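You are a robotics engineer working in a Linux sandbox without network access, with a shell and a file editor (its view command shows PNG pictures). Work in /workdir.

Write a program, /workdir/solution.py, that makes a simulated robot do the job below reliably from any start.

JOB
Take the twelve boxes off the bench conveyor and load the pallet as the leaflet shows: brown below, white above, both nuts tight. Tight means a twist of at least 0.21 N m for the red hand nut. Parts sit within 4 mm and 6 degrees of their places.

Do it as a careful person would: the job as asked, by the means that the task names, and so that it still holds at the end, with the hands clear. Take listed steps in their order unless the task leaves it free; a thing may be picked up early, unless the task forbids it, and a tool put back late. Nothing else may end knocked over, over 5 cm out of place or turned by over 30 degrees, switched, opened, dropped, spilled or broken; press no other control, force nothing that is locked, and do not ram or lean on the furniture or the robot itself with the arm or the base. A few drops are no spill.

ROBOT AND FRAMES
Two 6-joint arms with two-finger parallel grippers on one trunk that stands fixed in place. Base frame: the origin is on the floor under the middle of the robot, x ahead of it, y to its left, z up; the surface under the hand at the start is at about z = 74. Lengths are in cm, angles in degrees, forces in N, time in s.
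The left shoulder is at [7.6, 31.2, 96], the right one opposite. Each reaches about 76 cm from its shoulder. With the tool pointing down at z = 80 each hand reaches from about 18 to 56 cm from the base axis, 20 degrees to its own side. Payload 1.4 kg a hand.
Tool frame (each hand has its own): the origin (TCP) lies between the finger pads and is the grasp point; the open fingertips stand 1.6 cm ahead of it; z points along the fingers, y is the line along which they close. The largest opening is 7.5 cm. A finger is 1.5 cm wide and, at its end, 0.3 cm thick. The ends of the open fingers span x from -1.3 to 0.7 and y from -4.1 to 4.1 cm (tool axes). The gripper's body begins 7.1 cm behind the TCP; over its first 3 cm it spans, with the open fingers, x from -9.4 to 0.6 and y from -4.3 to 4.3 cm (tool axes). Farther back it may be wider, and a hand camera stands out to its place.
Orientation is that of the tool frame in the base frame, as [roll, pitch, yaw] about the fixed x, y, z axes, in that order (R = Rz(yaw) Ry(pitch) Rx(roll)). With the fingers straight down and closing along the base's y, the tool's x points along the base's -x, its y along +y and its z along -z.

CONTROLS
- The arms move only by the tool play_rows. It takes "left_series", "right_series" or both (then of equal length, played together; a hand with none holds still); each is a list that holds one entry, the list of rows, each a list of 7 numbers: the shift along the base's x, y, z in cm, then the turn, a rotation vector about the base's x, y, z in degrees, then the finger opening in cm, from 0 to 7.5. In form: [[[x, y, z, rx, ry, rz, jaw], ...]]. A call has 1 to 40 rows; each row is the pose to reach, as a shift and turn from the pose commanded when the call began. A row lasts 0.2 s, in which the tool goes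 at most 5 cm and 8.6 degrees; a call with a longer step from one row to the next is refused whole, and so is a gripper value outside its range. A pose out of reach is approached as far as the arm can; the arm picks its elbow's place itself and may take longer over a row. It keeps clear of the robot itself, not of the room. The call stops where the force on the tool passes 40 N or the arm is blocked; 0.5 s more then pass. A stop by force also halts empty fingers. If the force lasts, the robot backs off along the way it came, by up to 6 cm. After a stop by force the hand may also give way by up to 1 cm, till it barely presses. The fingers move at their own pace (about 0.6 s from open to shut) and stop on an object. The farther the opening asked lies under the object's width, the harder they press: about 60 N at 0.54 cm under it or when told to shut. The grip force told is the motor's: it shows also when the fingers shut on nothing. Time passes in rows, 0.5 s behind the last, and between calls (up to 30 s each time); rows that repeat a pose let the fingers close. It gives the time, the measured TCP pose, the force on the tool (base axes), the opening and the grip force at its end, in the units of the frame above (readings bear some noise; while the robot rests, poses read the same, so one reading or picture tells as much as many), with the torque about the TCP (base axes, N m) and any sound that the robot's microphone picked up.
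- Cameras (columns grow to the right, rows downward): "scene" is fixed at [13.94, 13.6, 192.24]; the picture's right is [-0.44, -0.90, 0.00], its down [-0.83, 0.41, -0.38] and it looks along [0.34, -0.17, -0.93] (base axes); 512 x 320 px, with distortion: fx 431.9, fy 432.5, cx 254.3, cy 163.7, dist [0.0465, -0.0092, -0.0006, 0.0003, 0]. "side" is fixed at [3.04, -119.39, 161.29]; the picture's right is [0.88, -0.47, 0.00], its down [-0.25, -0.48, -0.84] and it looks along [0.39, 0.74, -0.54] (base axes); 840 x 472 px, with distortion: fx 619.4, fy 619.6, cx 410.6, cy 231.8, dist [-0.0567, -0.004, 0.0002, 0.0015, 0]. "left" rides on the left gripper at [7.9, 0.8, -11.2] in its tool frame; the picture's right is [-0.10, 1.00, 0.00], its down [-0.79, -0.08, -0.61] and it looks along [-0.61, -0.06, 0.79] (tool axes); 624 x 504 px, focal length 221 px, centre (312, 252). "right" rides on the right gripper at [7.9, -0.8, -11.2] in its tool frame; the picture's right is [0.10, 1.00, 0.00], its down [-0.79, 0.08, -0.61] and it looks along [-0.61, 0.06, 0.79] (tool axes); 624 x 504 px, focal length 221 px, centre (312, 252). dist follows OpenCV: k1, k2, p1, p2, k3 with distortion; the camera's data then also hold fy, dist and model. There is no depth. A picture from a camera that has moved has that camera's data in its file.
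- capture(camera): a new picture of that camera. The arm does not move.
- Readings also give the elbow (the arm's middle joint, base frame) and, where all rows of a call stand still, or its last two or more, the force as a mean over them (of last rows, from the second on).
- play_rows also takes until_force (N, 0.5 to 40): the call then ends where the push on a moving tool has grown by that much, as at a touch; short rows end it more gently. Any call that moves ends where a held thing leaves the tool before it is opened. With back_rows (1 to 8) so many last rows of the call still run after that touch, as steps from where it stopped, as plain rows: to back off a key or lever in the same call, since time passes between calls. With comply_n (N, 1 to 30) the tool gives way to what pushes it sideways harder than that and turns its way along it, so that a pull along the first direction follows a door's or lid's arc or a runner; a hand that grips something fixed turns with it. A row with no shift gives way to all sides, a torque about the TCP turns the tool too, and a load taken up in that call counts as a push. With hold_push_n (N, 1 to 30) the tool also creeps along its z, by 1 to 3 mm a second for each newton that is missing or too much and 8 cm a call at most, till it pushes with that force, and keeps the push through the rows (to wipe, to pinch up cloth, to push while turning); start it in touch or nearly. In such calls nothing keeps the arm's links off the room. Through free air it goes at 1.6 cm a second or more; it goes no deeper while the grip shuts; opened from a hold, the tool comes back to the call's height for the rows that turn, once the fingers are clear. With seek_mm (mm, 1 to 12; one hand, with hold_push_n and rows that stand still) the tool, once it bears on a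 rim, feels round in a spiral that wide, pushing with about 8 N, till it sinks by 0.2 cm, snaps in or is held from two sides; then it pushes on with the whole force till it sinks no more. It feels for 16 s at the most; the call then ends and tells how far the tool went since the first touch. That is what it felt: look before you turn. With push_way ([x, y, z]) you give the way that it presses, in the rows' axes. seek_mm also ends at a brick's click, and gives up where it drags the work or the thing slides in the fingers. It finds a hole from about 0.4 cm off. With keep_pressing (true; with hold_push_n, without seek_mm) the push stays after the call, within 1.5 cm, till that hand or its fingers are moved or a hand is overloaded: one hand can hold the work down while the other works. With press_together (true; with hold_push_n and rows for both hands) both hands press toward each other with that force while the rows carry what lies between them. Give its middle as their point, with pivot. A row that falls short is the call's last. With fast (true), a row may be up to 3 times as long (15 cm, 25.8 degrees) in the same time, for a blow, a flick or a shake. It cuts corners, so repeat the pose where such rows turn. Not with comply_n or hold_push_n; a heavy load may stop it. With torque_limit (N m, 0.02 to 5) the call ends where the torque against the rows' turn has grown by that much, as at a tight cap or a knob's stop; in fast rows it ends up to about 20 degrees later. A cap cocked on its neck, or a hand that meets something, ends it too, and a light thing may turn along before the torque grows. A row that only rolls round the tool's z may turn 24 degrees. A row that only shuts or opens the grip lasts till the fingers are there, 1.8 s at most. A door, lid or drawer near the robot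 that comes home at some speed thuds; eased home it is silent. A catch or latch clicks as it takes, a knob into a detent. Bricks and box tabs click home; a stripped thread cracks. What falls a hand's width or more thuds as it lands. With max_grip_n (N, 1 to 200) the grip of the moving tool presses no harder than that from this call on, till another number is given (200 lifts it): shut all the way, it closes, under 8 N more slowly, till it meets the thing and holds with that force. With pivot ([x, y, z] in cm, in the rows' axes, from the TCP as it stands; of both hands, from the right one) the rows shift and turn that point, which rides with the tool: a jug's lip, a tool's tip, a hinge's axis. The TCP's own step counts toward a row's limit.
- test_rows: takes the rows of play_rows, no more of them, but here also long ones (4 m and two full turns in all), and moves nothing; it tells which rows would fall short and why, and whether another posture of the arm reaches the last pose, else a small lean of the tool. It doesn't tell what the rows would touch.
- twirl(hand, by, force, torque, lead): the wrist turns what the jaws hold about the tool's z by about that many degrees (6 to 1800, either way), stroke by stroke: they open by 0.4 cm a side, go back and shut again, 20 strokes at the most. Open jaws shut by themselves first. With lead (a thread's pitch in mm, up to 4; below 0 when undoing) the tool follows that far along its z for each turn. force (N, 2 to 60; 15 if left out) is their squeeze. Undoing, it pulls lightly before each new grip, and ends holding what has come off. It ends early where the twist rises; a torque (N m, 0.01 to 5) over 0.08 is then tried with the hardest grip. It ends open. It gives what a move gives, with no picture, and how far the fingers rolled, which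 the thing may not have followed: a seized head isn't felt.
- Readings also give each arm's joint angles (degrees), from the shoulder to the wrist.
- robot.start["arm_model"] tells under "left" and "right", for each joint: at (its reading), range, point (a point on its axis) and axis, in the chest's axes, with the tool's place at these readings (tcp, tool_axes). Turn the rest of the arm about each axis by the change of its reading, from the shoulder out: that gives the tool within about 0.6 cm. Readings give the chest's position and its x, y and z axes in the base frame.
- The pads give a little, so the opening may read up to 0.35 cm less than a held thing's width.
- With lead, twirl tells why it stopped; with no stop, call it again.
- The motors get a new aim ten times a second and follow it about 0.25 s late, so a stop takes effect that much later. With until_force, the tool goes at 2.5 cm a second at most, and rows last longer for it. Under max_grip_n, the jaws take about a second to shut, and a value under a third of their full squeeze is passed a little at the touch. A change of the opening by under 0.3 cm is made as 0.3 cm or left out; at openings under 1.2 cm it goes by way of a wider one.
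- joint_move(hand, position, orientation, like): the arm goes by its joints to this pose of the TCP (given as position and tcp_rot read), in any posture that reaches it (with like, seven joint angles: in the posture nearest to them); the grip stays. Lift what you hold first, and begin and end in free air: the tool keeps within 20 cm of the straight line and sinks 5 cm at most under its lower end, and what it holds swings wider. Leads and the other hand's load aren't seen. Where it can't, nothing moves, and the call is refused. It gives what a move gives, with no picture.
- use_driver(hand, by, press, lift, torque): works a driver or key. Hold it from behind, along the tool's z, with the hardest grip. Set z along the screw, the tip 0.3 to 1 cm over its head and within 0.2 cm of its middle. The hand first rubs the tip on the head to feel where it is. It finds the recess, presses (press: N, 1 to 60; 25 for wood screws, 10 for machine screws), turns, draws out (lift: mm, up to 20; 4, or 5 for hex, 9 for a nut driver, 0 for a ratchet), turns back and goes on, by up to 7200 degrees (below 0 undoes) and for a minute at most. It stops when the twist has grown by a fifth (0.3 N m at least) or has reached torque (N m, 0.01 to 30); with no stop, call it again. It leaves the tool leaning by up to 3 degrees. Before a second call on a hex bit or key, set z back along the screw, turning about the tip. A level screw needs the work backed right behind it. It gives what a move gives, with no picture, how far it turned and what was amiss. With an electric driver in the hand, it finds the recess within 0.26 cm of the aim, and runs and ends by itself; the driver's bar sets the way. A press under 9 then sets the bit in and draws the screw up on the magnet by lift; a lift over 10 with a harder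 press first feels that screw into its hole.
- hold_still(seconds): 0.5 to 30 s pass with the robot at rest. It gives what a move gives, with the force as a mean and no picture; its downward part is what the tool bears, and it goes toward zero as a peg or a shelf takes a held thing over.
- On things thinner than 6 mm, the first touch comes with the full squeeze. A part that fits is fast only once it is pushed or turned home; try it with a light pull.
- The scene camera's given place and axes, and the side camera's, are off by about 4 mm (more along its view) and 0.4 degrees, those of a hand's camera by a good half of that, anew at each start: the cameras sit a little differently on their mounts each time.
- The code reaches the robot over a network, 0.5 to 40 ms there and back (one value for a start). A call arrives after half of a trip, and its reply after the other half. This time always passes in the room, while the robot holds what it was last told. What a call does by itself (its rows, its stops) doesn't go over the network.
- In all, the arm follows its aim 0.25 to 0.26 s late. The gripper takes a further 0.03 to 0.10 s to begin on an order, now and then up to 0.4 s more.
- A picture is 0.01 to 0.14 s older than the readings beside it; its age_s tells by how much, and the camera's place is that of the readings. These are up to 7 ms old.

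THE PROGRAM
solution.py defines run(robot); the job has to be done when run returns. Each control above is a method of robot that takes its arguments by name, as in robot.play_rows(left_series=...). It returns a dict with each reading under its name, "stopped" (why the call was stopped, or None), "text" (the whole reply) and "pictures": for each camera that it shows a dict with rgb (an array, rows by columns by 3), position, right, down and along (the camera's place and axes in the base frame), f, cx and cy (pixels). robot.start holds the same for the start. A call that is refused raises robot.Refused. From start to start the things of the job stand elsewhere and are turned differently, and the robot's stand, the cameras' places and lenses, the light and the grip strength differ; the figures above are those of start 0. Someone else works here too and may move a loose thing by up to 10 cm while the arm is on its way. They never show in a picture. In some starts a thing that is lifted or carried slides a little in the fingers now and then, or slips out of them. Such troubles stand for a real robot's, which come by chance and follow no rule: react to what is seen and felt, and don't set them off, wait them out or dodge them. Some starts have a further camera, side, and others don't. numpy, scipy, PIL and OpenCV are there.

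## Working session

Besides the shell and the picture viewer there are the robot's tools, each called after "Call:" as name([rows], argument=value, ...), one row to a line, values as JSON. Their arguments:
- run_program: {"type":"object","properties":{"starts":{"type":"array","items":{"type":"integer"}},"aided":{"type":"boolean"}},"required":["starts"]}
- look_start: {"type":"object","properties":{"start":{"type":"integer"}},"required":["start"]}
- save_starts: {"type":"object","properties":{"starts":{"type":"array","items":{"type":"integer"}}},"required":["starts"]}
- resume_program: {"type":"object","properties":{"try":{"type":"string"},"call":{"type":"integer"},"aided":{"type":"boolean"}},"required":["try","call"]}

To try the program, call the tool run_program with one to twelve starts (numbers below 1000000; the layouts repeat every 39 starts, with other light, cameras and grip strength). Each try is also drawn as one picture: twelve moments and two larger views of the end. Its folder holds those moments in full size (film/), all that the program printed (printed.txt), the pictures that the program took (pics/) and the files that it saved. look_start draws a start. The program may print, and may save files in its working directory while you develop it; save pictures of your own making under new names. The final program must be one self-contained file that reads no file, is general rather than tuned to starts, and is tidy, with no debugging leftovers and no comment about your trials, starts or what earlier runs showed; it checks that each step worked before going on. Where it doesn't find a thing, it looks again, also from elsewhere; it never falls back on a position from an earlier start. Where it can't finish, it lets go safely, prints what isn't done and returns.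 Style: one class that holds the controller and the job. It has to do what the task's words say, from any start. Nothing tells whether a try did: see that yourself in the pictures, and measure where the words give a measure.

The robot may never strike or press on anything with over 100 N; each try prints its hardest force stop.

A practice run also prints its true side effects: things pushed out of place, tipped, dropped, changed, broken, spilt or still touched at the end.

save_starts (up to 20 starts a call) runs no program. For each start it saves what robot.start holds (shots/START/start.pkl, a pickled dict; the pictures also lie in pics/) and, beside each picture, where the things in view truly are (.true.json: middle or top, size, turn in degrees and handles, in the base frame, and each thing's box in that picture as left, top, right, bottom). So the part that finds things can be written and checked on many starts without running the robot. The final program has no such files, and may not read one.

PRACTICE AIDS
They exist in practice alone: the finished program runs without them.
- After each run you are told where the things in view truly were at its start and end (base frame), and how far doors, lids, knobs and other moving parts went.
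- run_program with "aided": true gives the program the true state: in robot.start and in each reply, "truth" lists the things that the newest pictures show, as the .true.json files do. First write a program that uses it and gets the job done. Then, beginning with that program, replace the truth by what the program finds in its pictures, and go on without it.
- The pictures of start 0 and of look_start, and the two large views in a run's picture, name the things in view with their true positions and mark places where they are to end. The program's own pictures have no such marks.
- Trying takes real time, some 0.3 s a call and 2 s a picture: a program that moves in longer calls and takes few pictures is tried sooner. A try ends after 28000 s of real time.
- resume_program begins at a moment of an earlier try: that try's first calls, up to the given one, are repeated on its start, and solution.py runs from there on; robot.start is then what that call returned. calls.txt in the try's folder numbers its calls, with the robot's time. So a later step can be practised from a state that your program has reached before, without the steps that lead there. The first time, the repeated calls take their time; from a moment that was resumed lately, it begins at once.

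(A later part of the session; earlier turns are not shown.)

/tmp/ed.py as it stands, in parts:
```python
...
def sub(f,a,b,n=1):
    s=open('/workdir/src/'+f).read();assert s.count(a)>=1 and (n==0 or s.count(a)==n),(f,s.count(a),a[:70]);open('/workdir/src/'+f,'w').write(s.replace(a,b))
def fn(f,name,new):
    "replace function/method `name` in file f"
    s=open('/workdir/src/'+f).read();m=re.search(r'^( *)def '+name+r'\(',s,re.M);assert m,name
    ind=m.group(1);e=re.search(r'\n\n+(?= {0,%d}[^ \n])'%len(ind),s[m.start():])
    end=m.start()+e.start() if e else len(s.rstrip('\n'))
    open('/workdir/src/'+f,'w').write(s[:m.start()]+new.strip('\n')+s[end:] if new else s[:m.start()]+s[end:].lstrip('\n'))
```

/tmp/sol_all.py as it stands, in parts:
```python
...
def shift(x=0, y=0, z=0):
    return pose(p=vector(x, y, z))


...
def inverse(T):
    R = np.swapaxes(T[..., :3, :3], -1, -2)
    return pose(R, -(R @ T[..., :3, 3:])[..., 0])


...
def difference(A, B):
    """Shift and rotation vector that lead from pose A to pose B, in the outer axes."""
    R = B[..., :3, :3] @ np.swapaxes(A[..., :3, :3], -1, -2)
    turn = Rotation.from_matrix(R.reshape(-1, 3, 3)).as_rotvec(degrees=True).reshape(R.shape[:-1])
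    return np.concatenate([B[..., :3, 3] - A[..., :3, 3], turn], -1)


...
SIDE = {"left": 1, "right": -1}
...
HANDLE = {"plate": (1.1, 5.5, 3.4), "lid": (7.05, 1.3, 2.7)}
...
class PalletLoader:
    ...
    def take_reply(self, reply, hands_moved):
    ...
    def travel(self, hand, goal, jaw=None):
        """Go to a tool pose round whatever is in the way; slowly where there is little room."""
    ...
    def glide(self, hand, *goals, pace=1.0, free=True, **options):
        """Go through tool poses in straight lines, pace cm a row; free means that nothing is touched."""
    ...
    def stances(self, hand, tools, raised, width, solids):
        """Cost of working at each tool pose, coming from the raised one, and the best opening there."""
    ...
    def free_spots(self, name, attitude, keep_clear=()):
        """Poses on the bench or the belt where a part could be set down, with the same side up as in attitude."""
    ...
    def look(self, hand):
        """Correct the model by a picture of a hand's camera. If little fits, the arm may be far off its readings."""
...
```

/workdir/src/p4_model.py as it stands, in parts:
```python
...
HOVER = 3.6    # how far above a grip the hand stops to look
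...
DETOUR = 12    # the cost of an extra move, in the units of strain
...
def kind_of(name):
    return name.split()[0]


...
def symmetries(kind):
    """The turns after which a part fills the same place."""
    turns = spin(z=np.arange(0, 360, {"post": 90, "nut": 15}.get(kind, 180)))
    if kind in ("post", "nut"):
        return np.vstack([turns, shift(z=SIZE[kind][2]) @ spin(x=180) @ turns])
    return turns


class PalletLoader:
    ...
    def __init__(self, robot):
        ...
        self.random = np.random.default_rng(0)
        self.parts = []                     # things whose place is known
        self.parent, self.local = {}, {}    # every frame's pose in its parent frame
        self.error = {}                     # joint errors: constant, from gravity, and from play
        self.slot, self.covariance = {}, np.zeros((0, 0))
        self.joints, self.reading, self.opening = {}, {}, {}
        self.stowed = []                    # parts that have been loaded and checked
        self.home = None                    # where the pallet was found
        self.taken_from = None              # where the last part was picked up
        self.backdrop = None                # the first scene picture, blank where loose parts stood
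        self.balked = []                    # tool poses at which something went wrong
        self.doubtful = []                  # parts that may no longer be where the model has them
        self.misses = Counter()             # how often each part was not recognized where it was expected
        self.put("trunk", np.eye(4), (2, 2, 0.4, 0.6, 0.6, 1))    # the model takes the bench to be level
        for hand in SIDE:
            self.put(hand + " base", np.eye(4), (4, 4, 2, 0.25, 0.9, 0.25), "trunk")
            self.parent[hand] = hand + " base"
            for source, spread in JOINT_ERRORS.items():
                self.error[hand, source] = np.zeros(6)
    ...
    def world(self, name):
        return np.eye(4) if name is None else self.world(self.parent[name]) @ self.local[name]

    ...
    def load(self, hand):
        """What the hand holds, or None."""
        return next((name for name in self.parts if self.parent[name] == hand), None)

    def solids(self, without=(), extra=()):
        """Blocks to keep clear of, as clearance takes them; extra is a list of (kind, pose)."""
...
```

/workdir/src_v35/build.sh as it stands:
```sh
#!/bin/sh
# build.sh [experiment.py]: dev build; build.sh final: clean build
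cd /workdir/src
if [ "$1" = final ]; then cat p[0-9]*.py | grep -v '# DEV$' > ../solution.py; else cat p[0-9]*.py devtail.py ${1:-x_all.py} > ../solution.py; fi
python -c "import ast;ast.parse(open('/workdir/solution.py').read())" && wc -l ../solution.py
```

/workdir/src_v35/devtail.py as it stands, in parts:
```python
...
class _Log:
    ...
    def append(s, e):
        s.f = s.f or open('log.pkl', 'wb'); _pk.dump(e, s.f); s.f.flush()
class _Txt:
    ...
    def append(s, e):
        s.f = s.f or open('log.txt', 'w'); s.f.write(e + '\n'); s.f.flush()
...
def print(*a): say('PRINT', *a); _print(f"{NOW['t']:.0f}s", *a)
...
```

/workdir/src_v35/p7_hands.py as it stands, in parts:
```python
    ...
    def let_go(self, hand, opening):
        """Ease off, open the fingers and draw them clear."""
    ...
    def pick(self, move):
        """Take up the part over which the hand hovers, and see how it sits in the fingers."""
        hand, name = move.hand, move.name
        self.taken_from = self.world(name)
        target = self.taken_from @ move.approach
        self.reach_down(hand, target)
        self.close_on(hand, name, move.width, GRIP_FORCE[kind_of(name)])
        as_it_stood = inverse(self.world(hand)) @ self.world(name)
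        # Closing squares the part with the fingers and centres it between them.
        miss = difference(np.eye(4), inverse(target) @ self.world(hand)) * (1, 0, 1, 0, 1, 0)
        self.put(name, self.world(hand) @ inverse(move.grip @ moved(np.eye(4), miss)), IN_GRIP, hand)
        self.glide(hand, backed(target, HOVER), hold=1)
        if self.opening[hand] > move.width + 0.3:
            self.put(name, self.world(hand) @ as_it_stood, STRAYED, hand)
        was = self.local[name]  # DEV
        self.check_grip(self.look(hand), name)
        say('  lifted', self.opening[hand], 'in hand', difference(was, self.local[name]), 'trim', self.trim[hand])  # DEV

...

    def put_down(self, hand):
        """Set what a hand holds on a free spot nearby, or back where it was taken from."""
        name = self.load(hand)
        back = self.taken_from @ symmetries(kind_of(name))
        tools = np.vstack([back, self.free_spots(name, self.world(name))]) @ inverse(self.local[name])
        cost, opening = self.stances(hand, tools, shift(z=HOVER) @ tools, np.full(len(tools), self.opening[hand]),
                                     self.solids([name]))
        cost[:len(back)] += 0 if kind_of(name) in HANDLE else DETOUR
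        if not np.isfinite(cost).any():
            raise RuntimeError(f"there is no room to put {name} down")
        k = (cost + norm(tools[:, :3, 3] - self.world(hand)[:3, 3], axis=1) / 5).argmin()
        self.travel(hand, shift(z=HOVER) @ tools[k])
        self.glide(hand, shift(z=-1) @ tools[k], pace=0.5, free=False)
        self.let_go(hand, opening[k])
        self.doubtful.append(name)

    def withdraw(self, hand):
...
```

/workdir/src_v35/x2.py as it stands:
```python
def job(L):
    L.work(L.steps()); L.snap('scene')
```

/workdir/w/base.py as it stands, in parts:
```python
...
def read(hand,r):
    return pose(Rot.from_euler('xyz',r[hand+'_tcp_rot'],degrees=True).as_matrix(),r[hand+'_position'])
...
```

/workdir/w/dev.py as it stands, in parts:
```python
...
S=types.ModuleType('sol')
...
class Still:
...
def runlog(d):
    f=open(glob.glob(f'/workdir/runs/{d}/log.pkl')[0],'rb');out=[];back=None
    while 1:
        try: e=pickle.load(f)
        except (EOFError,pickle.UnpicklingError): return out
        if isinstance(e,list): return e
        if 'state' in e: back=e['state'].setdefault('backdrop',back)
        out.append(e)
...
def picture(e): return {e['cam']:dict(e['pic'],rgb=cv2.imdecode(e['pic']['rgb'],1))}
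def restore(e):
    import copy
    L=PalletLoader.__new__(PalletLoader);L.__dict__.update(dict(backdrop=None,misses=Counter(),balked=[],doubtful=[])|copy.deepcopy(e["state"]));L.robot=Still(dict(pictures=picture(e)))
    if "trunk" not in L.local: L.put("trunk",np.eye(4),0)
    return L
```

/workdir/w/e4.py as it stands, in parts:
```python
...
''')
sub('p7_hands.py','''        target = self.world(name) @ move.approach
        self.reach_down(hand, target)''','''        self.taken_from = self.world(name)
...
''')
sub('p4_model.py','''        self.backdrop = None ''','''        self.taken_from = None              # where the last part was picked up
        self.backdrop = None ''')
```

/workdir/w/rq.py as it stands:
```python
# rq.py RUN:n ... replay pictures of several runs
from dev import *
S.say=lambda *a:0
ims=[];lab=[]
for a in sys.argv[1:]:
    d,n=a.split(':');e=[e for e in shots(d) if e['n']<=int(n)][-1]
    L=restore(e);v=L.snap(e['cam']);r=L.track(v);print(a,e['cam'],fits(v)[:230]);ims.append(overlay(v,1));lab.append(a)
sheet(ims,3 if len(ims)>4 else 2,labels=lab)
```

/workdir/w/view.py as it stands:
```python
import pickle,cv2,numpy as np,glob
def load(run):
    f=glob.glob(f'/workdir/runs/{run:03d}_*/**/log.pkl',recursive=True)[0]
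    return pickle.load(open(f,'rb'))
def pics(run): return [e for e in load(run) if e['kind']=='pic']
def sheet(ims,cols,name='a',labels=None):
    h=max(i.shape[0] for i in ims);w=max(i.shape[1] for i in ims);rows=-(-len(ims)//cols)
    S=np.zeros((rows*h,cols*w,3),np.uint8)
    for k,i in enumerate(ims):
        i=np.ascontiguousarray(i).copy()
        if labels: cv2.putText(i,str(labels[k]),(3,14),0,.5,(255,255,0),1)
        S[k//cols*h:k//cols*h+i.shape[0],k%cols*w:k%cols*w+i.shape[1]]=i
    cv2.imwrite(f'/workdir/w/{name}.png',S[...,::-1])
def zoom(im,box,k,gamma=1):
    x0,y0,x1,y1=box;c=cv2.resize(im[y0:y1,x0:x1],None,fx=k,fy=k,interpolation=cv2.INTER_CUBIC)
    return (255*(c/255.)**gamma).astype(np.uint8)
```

```bash
cd /workdir/runs; tail -n 22 035_start60/log.txt | cut -c1-200; echo; awk '$1>=640 && $1<=800' 035_start75/log.txt | cut -c1-260
```

```text
1355 #608   REGRIP brown box 4 0.39 [-0.   -0.16 -1.07  1.34 -6.34 -0.48]
1355 #608   hover [-0.01 -0.18  3.06 -2.73 -3.57 -0.45] slid [-0.   -0.16 -1.06  1.33 -6.4  -0.48]
1363 #613   settled [ 0.07  0.    2.64  0.92 -4.72 -0.46]
1365 #614   down [ 0.11 -0.01  2.46  1.33 -4.93 -0.74]
1369 #615   wiggled [ 0.18  0.07  2.41  2.31 -4.75 -0.84]
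1370 #617   look {'brown box 4': [117.0, 0.36], 'pallet': [1714.0, 0.62]} bad ['conveyor']
1370 #617   hover [ 0.12  0.03  2.27 -1.57 -3.12 -0.59] slid [-0.34 -0.01  0.5   1.53 -3.99  0.04]
1378 #622   settled [ 0.23 -0.15  2.01  0.3  -3.93  0.42]
1379 #623   down [ 0.2  -0.09  1.86  0.97 -4.48  0.51]
1383 #624   wiggled [ 0.24 -0.02  1.86  2.42 -4.76  0.46]
1384 #626   look {'brown box 4': [118.0, 0.41], 'pallet': [1707.0, 0.63]} bad []
1384 #626   REGRIP brown box 4 0.43 [ 0.19 -0.06 -1.81 -1.36 -4.62  0.18]
1384 #626   hover [-0.05 -0.83  3.29 -5.8  -5.36 -1.64] slid [-0.1  -0.05 -1.45 -1.37 -7.99  0.55]
1394 #631   settled [ 0.24 -0.33  2.95 -3.26 -6.51 -0.61]
1396 #632   down [ 0.28 -0.15  2.67 -2.6  -6.45 -0.83]
1400 #633   wiggled [ 0.38 -0.1   2.53 -2.22 -6.9  -0.83]
1401 #634 PRINT Trouble: brown box 4 does not go in
1408 #639 PRINT Trouble: there is no room to put brown box 4 down
1411 #641 PRINT Trouble: there is no room to put brown box 4 down
1413 #642 PRINT Trouble: there is no room to put brown box 4 down
1415 #643 PRINT Trouble: there is no room to put brown box 4 down
1415 #643 PRINT Not done: load the brown boxes; lay the plate on; load the white boxes; set the corner posts; lay the lid on; put the nuts on; tighten the first nut; tighten the second nut; put the pa

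641 #332   look {'lid': [245.0, 0.74]} bad []
641 #332   sits True [-0.12 -0.01  0.09 -0.03  0.2   0.02]
645 #334   look {'lid': [382.0, 0.71]} bad ['plate']
645 #334 DONE lay the lid on
645 #334 MOVE right nut 1 [ 24.37 -36.31] -> pallet [0.   5.61] cost 5.44 grip [-0.16 -0.16  2.07] [ 0.19  0.19 -0.96] pitch 0.0 open 5.28
651 #336   look {'nut 1': [49.0, 0.66]} bad ['plate']
653 #337   at grip [-0.04 -0.07 -0.   -0.2   0.25  0.16]
655 #339   closed 2.76 38.0
657 #341   lifted 2.76 in hand [ 0.05 -0.01  0.03  0.02 -0.48  0.02] trim [-0.03  0.01 -0.06  0.04  0.18 -0.03]
657 #341   place 1.06 [  0.   0.   0.   0.   0. -30.] 4.96
667 #343   look {'nut 1': [46.0, 0.52], 'pallet': [15.0, 0.71]} bad []
667 #343   hover [-0.34  0.02  2.2   0.2   0.68 -0.34] slid [-0.01 -0.    0.01  0.04 -0.01  0.02]
668 #344   settled [-0.05  0.07  1.6   0.31 -0.09 -0.03]
669 #345   down [ 0.04 -0.03  0.1   0.21 -0.35 -0.08]
670 #346   home [ 0.08  0.    0.09  0.21 -0.56 -0.02]
673 #350   look {'nut 1': [51.0, 0.6]} bad []
673 #350   sits True [ 0.01 -0.02  0.09  1.18  0.48 -0.49]
673 #350 MOVE right nut 2 [ 19.23 -11.76] -> pallet [ 0.   -5.61] cost 38.83 grip [-0.31  0.47  2.51] [ 0.14 -0.34 -0.93] pitch 20.0 open 4.03
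687 #352   look {'nut 2': [50.0, 0.0]} bad ['nut 2']
687 #352   REFIT nut 2 0.0 [0. 0. 0. 0. 0. 0.]
687 #352 PRINT Trouble: nut 2 is not where it was
701 #360   STOCK {'nut 2': np.float64(0.0)}
708 #362     round nut 2 2 [0.8  0.76 0.63]
708 #362     round nut 2 2 [0.8  0.62 0.47]
708 #362     round nut 2 3 [0.8  0.79 0.73]
708 #362   SEARCH nut 2 1 [0.78 0.65] [ 19.84 -18.52  74.83] [ 0. -0.  1.] moved 6.78
726 #366   REALIGN 0 0.29 24.508995 True
726 #366   REALIGN 0.3 0.28 22.502087 False
726 #366   REALIGN 0.6 0.29 21.857567 False
726 #366     round nut 2 2 [0.81 0.66 0.63]
726 #366     round nut 2 2 [0.8  0.65 0.54]
726 #366     round nut 2 4 [0.8  0.75 0.69]
726 #366   SEARCH nut 2 2 [0.78 0.65 0.61] [ 19.79 -18.51  74.76] [0.05 0.01 1.  ] moved 6.77
726 #366 MOVE right nut 2 [ 19.75 -18.52] -> pallet [ 0.   -5.61] cost 18.07 grip [0.1  0.06 2.01] [-0.12 -0.07 -0.99] pitch 0.0 open 3.68
749 #369 ROBOT ["right hand out of reach, approached as far as the arm can: row 20 (row 20: the arm would meet the robot's body; short by 1.1 cm and 1.0 degrees)"]
749 #369 PRINT Trouble: the right arm was stopped: out of reach
760 #377   STOCK {}
760 #377 MOVE right nut 2 [ 19.75 -18.53] -> pallet [ 0.   -5.61] cost 19.12 grip [-0.26  0.12  2.27] [ 0.21 -0.21 -0.95] pitch 7.0 open 4.5
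767 #379   look {'nut 2': [45.0, 0.69]} bad ['pallet', 'brown box 2', 'plate']
769 #380   at grip [-0.08  0.04  0.03  0.14  0.15 -0.11]
771 #381   closed 3.04 34.8
772 #383   lifted 3.04 in hand [-0. -0. -0. -0.  0.  0.] trim [ 0.05 -0.05 -0.02  0.01 -0.11  0.1 ]
772 #383   place 0.82 [ 0.  0.  0.  0.  0. 75.] 5.24
779 #385   look {'nut 2': [49.0, 0.52], 'pallet': [0.0, 0.51]} bad []
779 #385   hover [-0.08 -0.08  2.45  1.31  2.28 -0.6 ] slid [ 0.   -0.02  0.02 -1.84 -1.75 -0.11]
780 #386   settled [-0.05  0.01  1.67  0.39 -0.35 -0.04]
782 #387   down [ 0.03  0.06  0.19 -0.14 -0.32 -0.13]
783 #388   home [ 0.03 -0.05  0.14 -0.73 -0.58  0.45]
786 #392   look {'nut 2': [45.0, 0.6]} bad []
786 #392   sits True [ 0.    0.    0.07  0.78  0.38 -0.17]
791 #394   look {'nut 1': [45.0, 0.71], 'nut 2': [52.0, 0.71]} bad ['plate']
791 #394 DONE put the nuts on
791 #394 STROKE nut 1 right 8.23 25 [-0.07 -0.02 -1.  ]
795 #396   look {'pallet': [75.0, 0.59]} bad []
797 #397   at grip [ 0.08 -0.01  0.17  0.03 -0.25 -0.11]
798 #398   closed 2.74 58.1
800 #399   turn 4 [-0.01 -0.09  0.09 -0.13 -0.27  0.73] [-0.14  0.85  0.02] 0.06 2.74
```

```bash
cd /workdir/runs; for r in 114:220 114:789 54:794 57:799 57:872 59:231 59:584; do d=035_start${r%:*}; t=${r#*:}; echo "== $r"; awk -v t=$t '$1>=t-1 && $1<=t+45' $d/log.txt | grep -E "look|REFIT|SEARCH|STOCK|MOVE" | head -7 | cut -c1-190; done
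```

```text
== 114:220
220 #98   look {'brown box 5': [164.0, 0.0]} bad ['brown box 5', 'white box 1']
220 #98   REFIT brown box 5 0.0 [0. 0. 0. 0. 0. 0.]
237 #106   STOCK {'brown box 5': np.float64(0.0)}
243 #108   SEARCH brown box 5 1 [0.69 0.62] [29.28 -1.31 81.64] [-0.01  0.    1.  ] moved 3.72
264 #112   SEARCH brown box 5 2 [0.61 0.62 0.66] [29.26 -1.25 81.62] [-0.   -0.01  1.  ] moved 3.76
264 #112 MOVE right brown box 5 [29.27 -1.23] -> pallet [ 6.17 -5.61] cost 6.16 grip [-1.53 -0.    4.43] [ 0.41  0.   -0.91] pitch 0.0 open 4.9
== 114:789
789 #377   look {'nut 2': [45.0, 0.07], 'pallet': [0.0, 0.63]} bad ['nut 2']
814 #387   STOCK {'nut 2': np.float64(0.48)}
818 #389   SEARCH nut 2 1 [0.6  0.73] [ 29.88 -32.56  74.81] [-0.  0.  1.] moved 1.06
827 #391   SEARCH nut 2 2 [0.58 0.73 0.72] [ 29.88 -32.52  74.8 ] [-0.  0.  1.] moved 1.07
827 #391 MOVE right nut 2 [ 29.89 -32.53] -> pallet [ 0.   -5.61] cost 5.02 grip [ 0.2  -0.26  2.1 ] [-0.25  0.32 -0.91] pitch 0.0 open 5.28
== 54:794
794 #409   look {'nut 2': [46.0, 0.0]} bad ['pallet', 'plate', 'brown box 3', 'nut 2']
794 #409   REFIT nut 2 0.0 [0. 0. 0. 0. 0. 0.]
810 #417   STOCK {'nut 2': np.float64(0.0)}
817 #419   SEARCH nut 2 1 [0.77 0.68] [29.    3.9  74.82] [-0. -0.  1.] moved 8.83
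835 #423   SEARCH nut 2 2 [0.77 0.68 0.72] [28.96  3.91 74.81] [ 0. -0.  1.] moved 8.84
835 #423 MOVE right nut 2 [28.96  3.92] -> pallet [ 0.   -5.61] cost 6.01 grip [ 0.01 -0.11  2.01] [-0.02  0.14 -0.99] pitch 0.0 open 5.28
== 57:799
799 #384   look {'white box 3': [155.0, 0.0]} bad ['white box 3']
799 #384   REFIT white box 3 0.0 [0. 0. 0. 0. 0. 0.]
814 #392   STOCK {'white box 3': np.float64(0.61)}
820 #394   SEARCH white box 3 1 [0.61 0.69] [32.35  5.39 81.64] [ 0. -0.  1.] moved 0.14
840 #398   SEARCH white box 3 2 [0.64 0.66 0.54] [32.37  5.23 81.72] [-0.02  0.    1.  ] moved 0.32
840 #398 MOVE right white box 3 [32.43  5.22] -> plate [-6.17  5.61] cost 4.88 grip [-0.33  0.    4.43] [ 0.41  0.   -0.91] pitch 0.0 open 5.8
== 57:872
872 #417   look {'post 1': [63.0, 0.04]} bad ['post 1']
872 #417   REFIT post 1 0.05 [0. 0. 0. 0. 0. 0.]
883 #421   STOCK {'post 1': np.float64(0.45)}
888 #423   SEARCH post 1 1 [0.78 0.58] [28.91 -7.78 79.94] [-0.15  0.01  0.99] moved 0.4
906 #427   SEARCH post 1 2 [0.73 0.56 0.73] [28.66 -7.82 80.1 ] [-0.14 -0.    0.99] moved 0.09
906 #427 MOVE right post 3 [ 29.46 -18.15] -> pallet [12.94 -6.61] cost 15.22 grip [ 0.   -0.42 11.08] [ 0.    0.53 -0.85] pitch 0.0 open 3.8
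== 59:231
231 #113   look {'plate': [2231.0, 0.0]} bad ['plate']
231 #113   REFIT plate 0.0 [0. 0. 0. 0. 0. 0.]
243 #117   STOCK {'plate': np.float64(0.0)}
247 #119   SEARCH plate 1 [0.67 0.69] [ 30.77 -49.61  74.15] [-0. -0.  1.] moved 8.28
257 #121   SEARCH plate 2 [0.67 0.7  0.62] [ 30.75 -49.53  74.17] [ 0.   -0.01  1.  ] moved 8.2
257 #121 MOVE right plate [ 30.75 -49.52] -> pallet [0. 0.] cost 5.18 grip [-0.    0.11  3.29] [-0.   -0.14 -0.99] pitch 0.0 open 3.3
269 #123   look {'plate': [2273.0, 0.67]} bad []
== 59:584
584 #291   look {'post 4': [18.0, 0.05]} bad ['plate', 'lid', 'post 4']
584 #291   REFIT post 4 0.05 [0. 0. 0. 0. 0. 0.]
593 #295   STOCK {'post 4': np.float64(0.08)}
598 #297   SEARCH post 4 1 [0.72 0.59] [ 52.25 -27.56  77.65] [-0.01  0.91  0.41] moved 10.97
609 #299   SEARCH post 4 2 [0.69 0.58 0.54] [ 52.44 -27.75  77.42] [0.01 0.92 0.4 ] moved 11.19
609 #299 MOVE right post 4 [ 52.36 -32.93] -> pallet [-12.94  -6.61] cost 3.14 grip [-1.3   0.    5.32] [ 0.91 -0.    0.41] pitch 0.0 open 3.8
622 #301   look {'post 4': [121.0, 0.58]} bad ['post 3', 'brown box 2']
```

```bash
cd /workdir/runs; awk '$1>=545 && $1<=585' 035_start59/log.txt | cut -c1-200; echo; awk '$1>=745 && $1<=790' 035_start114/log.txt | cut -c1-200; echo;  grep -n "post 1" 035_start57/log.txt | head -8 | cut -c1-200; cd ../w; python rq.py 035_start59:283 035_start59:285 035_start59:291 035_start114:375 035_start114:377 035_start57:384
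```

```text
549 #265   look {'post 4': [15, -1], 'pallet': [80.0, 0.52]} bad ['plate']
549 #265   REGRIP post 4 0.58 [ -2.92  -0.    -0.92  -0.1  -15.11   0.02]
549 #265   hover [ -0.15  -3.09   3.07 -15.18   0.82   0.01] slid [ -2.92  -0.    -0.92  -0.1  -15.11   0.02]
556 #270   settled [-0.03 -0.37  1.89 -0.39  0.01 -0.34]
557 #271   down [ 0.15  0.11  1.34  0.79 -0.33 -0.19]
561 #272   wiggled [ 0.18  0.38  1.38  1.49 -0.46 -0.14]
562 #274   look {'post 4': [6.0, 0.5], 'pallet': [180.0, 0.43]} bad ['plate', 'white box 2', 'white box 1']
562 #274   hover [ 0.05 -0.01  2.12 -0.7   0.3  -0.06] slid [ 0.    0.    0.06  0.13 -1.56 -0.01]
566 #276   settled [ 0.01  0.11  2.22  0.04 -0.27  0.01]
567 #277   down [-0.09  0.24  1.36  0.62 -0.12  0.15]
570 #278   wiggled [-0.18  0.32  1.37  1.29  0.1   0.04]
572 #280   look {'post 4': [6.0, 0.5], 'pallet': [198.0, 0.43]} bad ['plate', 'white box 1']
572 #280   hover [-0.33  0.13  2.5   0.65  0.26 -0.04] slid [-0.06 -0.    0.08  0.01 -0.02 -0.  ]
578 #285   settled [-0.17  0.2   2.31  0.72  0.24 -0.17]
580 #286   down [ 0.25  0.25  1.16  0.67 -0.88  0.25]
581 #287   home [ 0.29  0.33  1.06  1.47 -1.09 -0.26]
584 #291   look {'post 4': [18.0, 0.05]} bad ['plate', 'lid', 'post 4']
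584 #291   REFIT post 4 0.05 [0. 0. 0. 0. 0. 0.]
584 #291 PRINT Trouble: post 4 is not where it was

745 #358   lifted 2.79 in hand [ 0.01 -0.    0.06 -0.04 -0.99 -0.  ] trim [-0.08  0.1   0.01  0.    0.18 -0.02]
745 #358   place 0.87 [  0.   0.   0.   0.   0. -75.] 4.99
752 #360   look {'nut 1': [46.0, 0.6], 'pallet': [14.0, 0.66]} bad []
752 #360   hover [-0.31  0.18  2.11  0.08  0.4  -0.18] slid [-0.05 -0.01  0.1   0.03  0.3   0.01]
754 #362   settled [-0.02  0.05  1.67 -0.04  0.02 -0.26]
756 #363   down [-0.   -0.07  0.13 -0.24 -0.27 -0.1 ]
756 #364   home [ 0.03 -0.01 -0.05 -0.28 -0.7   0.22]
760 #368   look {'nut 1': [45.0, 0.68]} bad []
760 #368   sits True [-0.01 -0.01  0.06  0.93  0.48 -0.23]
760 #368 MOVE right nut 2 [ 18.67 -12.92] -> pallet [ 0.   -5.61] cost 37.94 grip [0.55 0.11 2.51] [-0.37 -0.   -0.93] pitch 20.0 open 4.03
775 #370   look {'nut 2': [48.0, 0.6]} bad []
777 #371   at grip [-0.14 -0.12  0.65 -0.31  0.76  0.15]
778 #373   closed 2.9 38.9
780 #375   lifted 2.9 in hand [0. 0. 0. 0. 0. 0.] trim [ 0.06  0.46 -0.12 -0.2  -0.08  0.06]
780 #375   place 0.89 [   0.    0.    0.   -0.   -0. -105.] 5.1
789 #377   look {'nut 2': [45.0, 0.07], 'pallet': [0.0, 0.63]} bad ['nut 2']
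789 #377 PRINT Trouble: nut 2 is not where it was

65:183 #86   look {'brown box 4': [102.0, 0.53], 'pallet': [1810.0, 0.47]} bad ['post 1']
71:196 #95   look {'brown box 4': [96.0, 0.54], 'pallet': [1868.0, 0.45]} bad ['post 1']
76:208 #105   look {'brown box 4': [114.0, 0.71]} bad ['post 1']
84:226 #114   look {'brown box 3': [119.0, 0.55], 'pallet': [1302.0, 0.62]} bad ['post 1']
88:232 #120   look {'brown box 3': [151.0, 0.7]} bad ['post 1']
91:247 #124   look {'brown box 1': [80.0, 0.72]} bad ['plate', 'post 1', 'post 4']
96:261 #131   look {'brown box 1': [92.0, 0.26], 'pallet': [749.0, 0.55]} bad ['brown box 1', 'post 1']
101:273 #136   look {'brown box 1': [92.0, 0.27], 'pallet': [728.0, 0.57]} bad ['brown box 1', 'post 1']
035_start59:283 right plate:434/.13/.20 rack:351/.67/.86 white6:235/.52/.99 white4:221/.56/.99 pallet:198/.47/.93 white3:184/.57/.99 white2:72/.37/.98 post3:70/.52/.93 post2:67/.51/.93 white1:54/.28/.89 white5:52/.70/.99 nut2:47/.68/.94 lid:33/.74/1.00
035_start59:285 right plate:434/.13/.20 rack:351/.67/.86 white6:235/.52/.99 white4:221/.56/.99 pallet:198/.47/.93 white3:184/.57/.99 white2:72/.37/.98 post3:70/.52/.93 post2:67/.51/.93 white1:54/.28/.89 white5:52/.70/.99 nut2:47/.68/.94 lid:33/.74/1.00
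035_start59:291 right plate:473/.16/.19 rack:349/.71/.88 pallet:203/.50/.92 white6:199/.55/.99 white4:191/.57/.98 white3:154/.58/.99 white2:100/.40/.99 white1:85/.44/.95 white5:82/.68/.99 post2:79/.52/.92 post3:78/.52/.91 nut2:44/.67/.93 lid:35/.49/.01
035_start114:375 right rack:162/.68/.79 nut2:47/.10/.54 conveyor:298/.58/.79
035_start114:377 right lid:236/.64/1.00 rack:215/.66/.94 nut1:74/.61/.75 nut2:45/.07/.15 conveyor:108/.66/.93
035_start57:384 left pallet:183/.56/.63 white3:155/.03/.21 rack:44/.43/.88 brown1:27/.37/.66 brown4:27/.40/.62 conveyor:678/.86/.93
```

View /workdir/w/a.png

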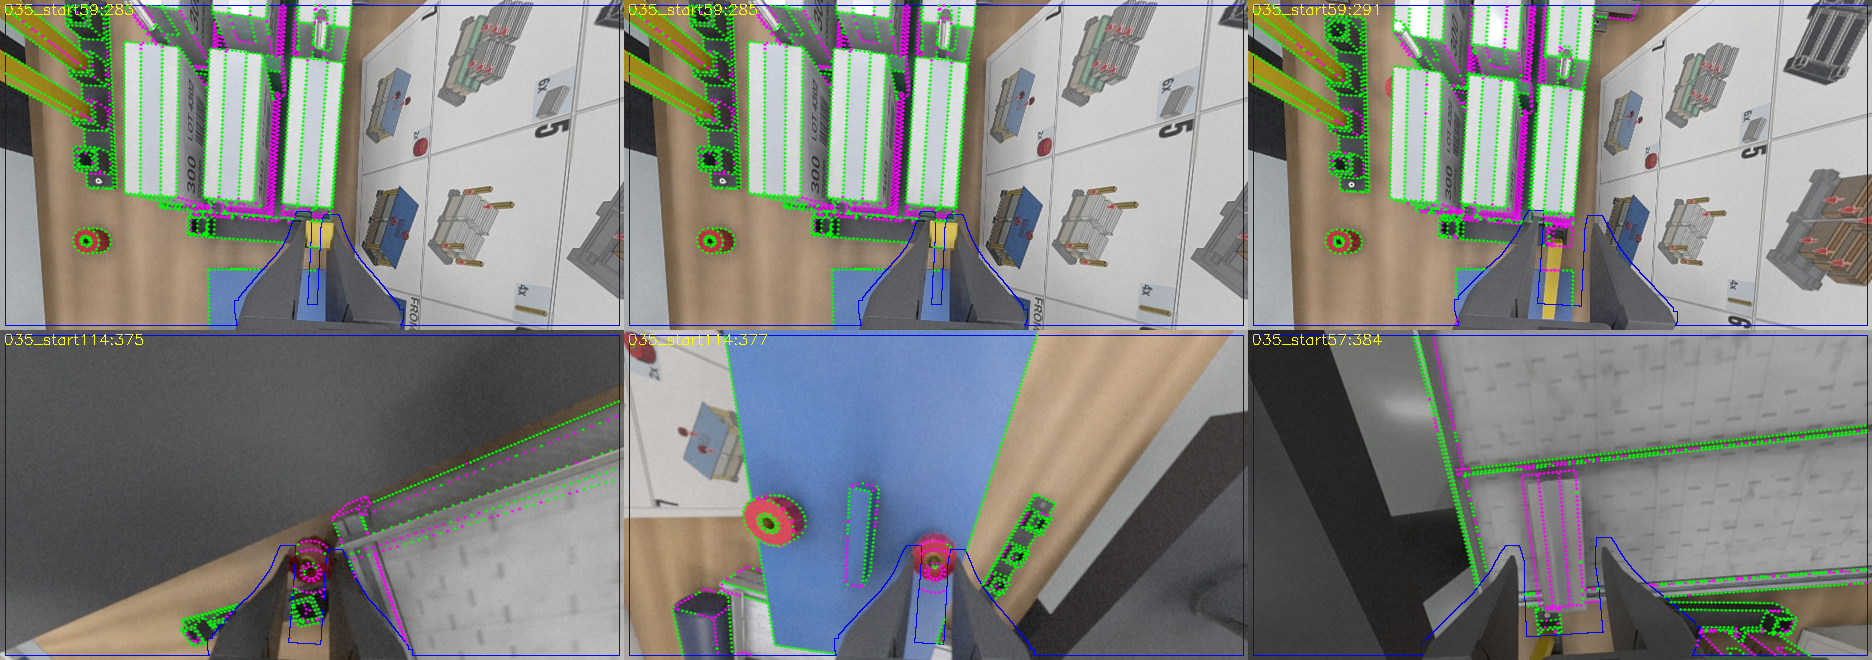

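```bash
cd /workdir/w; grep -n "mount" ../src/p4_model.py; grep -n "taken_from" ../src/*.py | grep -v _res | cut -c1-140; python - <<'E'
from ed import *
s=open('/workdir/src/p7_hands.py').read()
if 'self.taken_at' not in s:
    sub('p4_model.py','''        self.taken_from = None              # where the last part was picked up
''','''        self.taken_from = None              # where the last part was picked up
        self.taken_at = None                # and the tool's pose there
''')
    sub('p7_hands.py','''        target = self.taken_from @ move.approach
''','''        self.taken_at = target = self.taken_from @ move.approach
''')
    fn('p7_hands.py','put_down','''
    def put_down(self, hand):
        """Set what a hand holds on a free spot nearby, or back where it was taken from."""
        name = self.load(hand)
        back = self.taken_from @ symmetries(kind_of(name))
        tools = np.vstack([back, self.free_spots(name, self.world(name))]) @ inverse(self.local[name])
        cost, openings = self.stances(hand, tools, shift(z=HOVER) @ tools, np.full(len(tools), self.opening[hand]),
                                      self.solids([name]))
        cost[:len(back)] += 0 if kind_of(name) in HANDLE else DETOUR
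        k = (cost + norm(tools[:, :3, 3] - self.world(hand)[:3, 3], axis=1) / 5).argmin()
        tool, opening = (tools[k], openings[k]) if np.isfinite(cost[k]) else (self.taken_at, self.opening[hand] + 1)
        self.travel(hand, shift(z=HOVER) @ tool)
        self.glide(hand, shift(z=-1) @ tool, pace=0.5, free=False)
        self.let_go(hand, opening)
        self.doubtful.append(name)
''')
E
cd ../src; ./build.sh x2.py; grep -n -A16 "def put_down" p7_hands.py
```

```text
228:            mount = inverse(self.reading.get(camera, np.eye(4))) @ pose(u @ v, picture["position"])
229:            self.put(frame, self.world(parent) @ mount, np.repeat(spread, 3), parent)
../src/p4_model.py:82:        self.taken_from = None              # where the last part was picked up
../src/p7_hands.py:171:        self.taken_from = self.world(name)
../src/p7_hands.py:172:        target = self.taken_from @ move.approach
../src/p7_hands.py:264:        back = self.taken_from @ symmetries(kind_of(name))
2024 ../solution.py
261:    def put_down(self, hand):
262-        """Set what a hand holds on a free spot nearby, or back where it was taken from."""
263-        name = self.load(hand)
264-        back = self.taken_from @ symmetries(kind_of(name))
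265-        tools = np.vstack([back, self.free_spots(name, self.world(name))]) @ inverse(self.local[name])
266-        cost, openings = self.stances(hand, tools, shift(z=HOVER) @ tools, np.full(len(tools), self.opening[hand]),
267-                                      self.solids([name]))
268-        cost[:len(back)] += 0 if kind_of(name) in HANDLE else DETOUR
269-        k = (cost + norm(tools[:, :3, 3] - self.world(hand)[:3, 3], axis=1) / 5).argmin()
270-        tool, opening = (tools[k], openings[k]) if np.isfinite(cost[k]) else (self.taken_at, self.opening[hand] + 1)
271-        self.travel(hand, shift(z=HOVER) @ tool)
272-        self.glide(hand, shift(z=-1) @ tool, pace=0.5, free=False)
273-        self.let_go(hand, opening)
274-        self.doubtful.append(name)
275-
276-    def withdraw(self, hand):
277-        """Get a hand out of whatever it was doing, empty it and park it."""
```

```bash
cd /workdir/w; cat > t79.py <<'E'
# replay the first pictures of a run with the present code
from dev import *
S.say=lambda *a:print('    ',*[np.round(x,2) if isinstance(x,float) else x for x in a])
for d in sys.argv[1:]:
    L=None;k=0
    for e in runlog(d):
        if L is None:
            if e['kind']=='pic' and e['cam'] in SIDE: L=restore(e)
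            else: continue
        if e['kind']=='move': L.take_reply(e['reply'],[h for h in SIDE if h+'_series' in e['kw'] or e['kw'].get('hand')==h])
        elif e['cam'] in SIDE:
            L.robot=Still(dict(pictures=picture(e)));was=L.world(e['cam']);v=L.look(e['cam']);k+=1
            print(d,e['n'],e['cam'],round(v.verdict.overall,2),difference(was,L.world(e['cam'])).round(1))
            if k==5: break
E
OMP_NUM_THREADS=1 python t79.py 035_start60 035_start69 035_start66
```

```text
035_start60 8 left 0.57 [-0.5 -0.3  0.6 -2.9 -0.9  2.1]
035_start60 10 left 0.54 [-0.  -0.2 -0.1 -0.  -0.1 -0.1]
035_start60 14 right 0.64 [-0.2 -0.3 -0.3 -1.4  3.  -0.2]
035_start60 16 right 0.67 [ 0.4  0.3  0.  -0.2 -0.5  0.2]
035_start60 21 right 0.65 [-0.2 -0.1  0.1 -0.3  0.  -0.2]
035_start69 8 left 0.6 [ 1.   0.3 -0.4 -0.8  1.  -1.3]
035_start69 10 left 0.65 [ 0.2 -0.5  0.1 -0.6 -0.1 -0.1]
035_start69 14 right 0.66 [ 0.   0.1 -0.1 -1.6 -0.9 -0.3]
035_start69 16 right 0.61 [ 0.  -0.  -0.2 -0.  -0.1  0.1]
035_start69 21 right 0.64 [-0.  -0.2 -0.2 -0.2 -0.1 -0.2]
035_start66 8 left 0.68 [-0.1  1.5 -0.3  3.   1.5  4.3]
035_start66 10 left 0.67 [-0.1 -0.1  0.2 -0.  -0.1 -0.2]
035_start66 14 right 0.65 [-0.1 -0.9 -0.3 -1.8  1.1 -3.5]
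035_start66 16 right 0.63 [-0.   0.2  0.  -0.  -0.1  0.2]
035_start66 21 right 0.59 [ 0.   0.  -0.2 -0.6 -0.2 -0.3]
```

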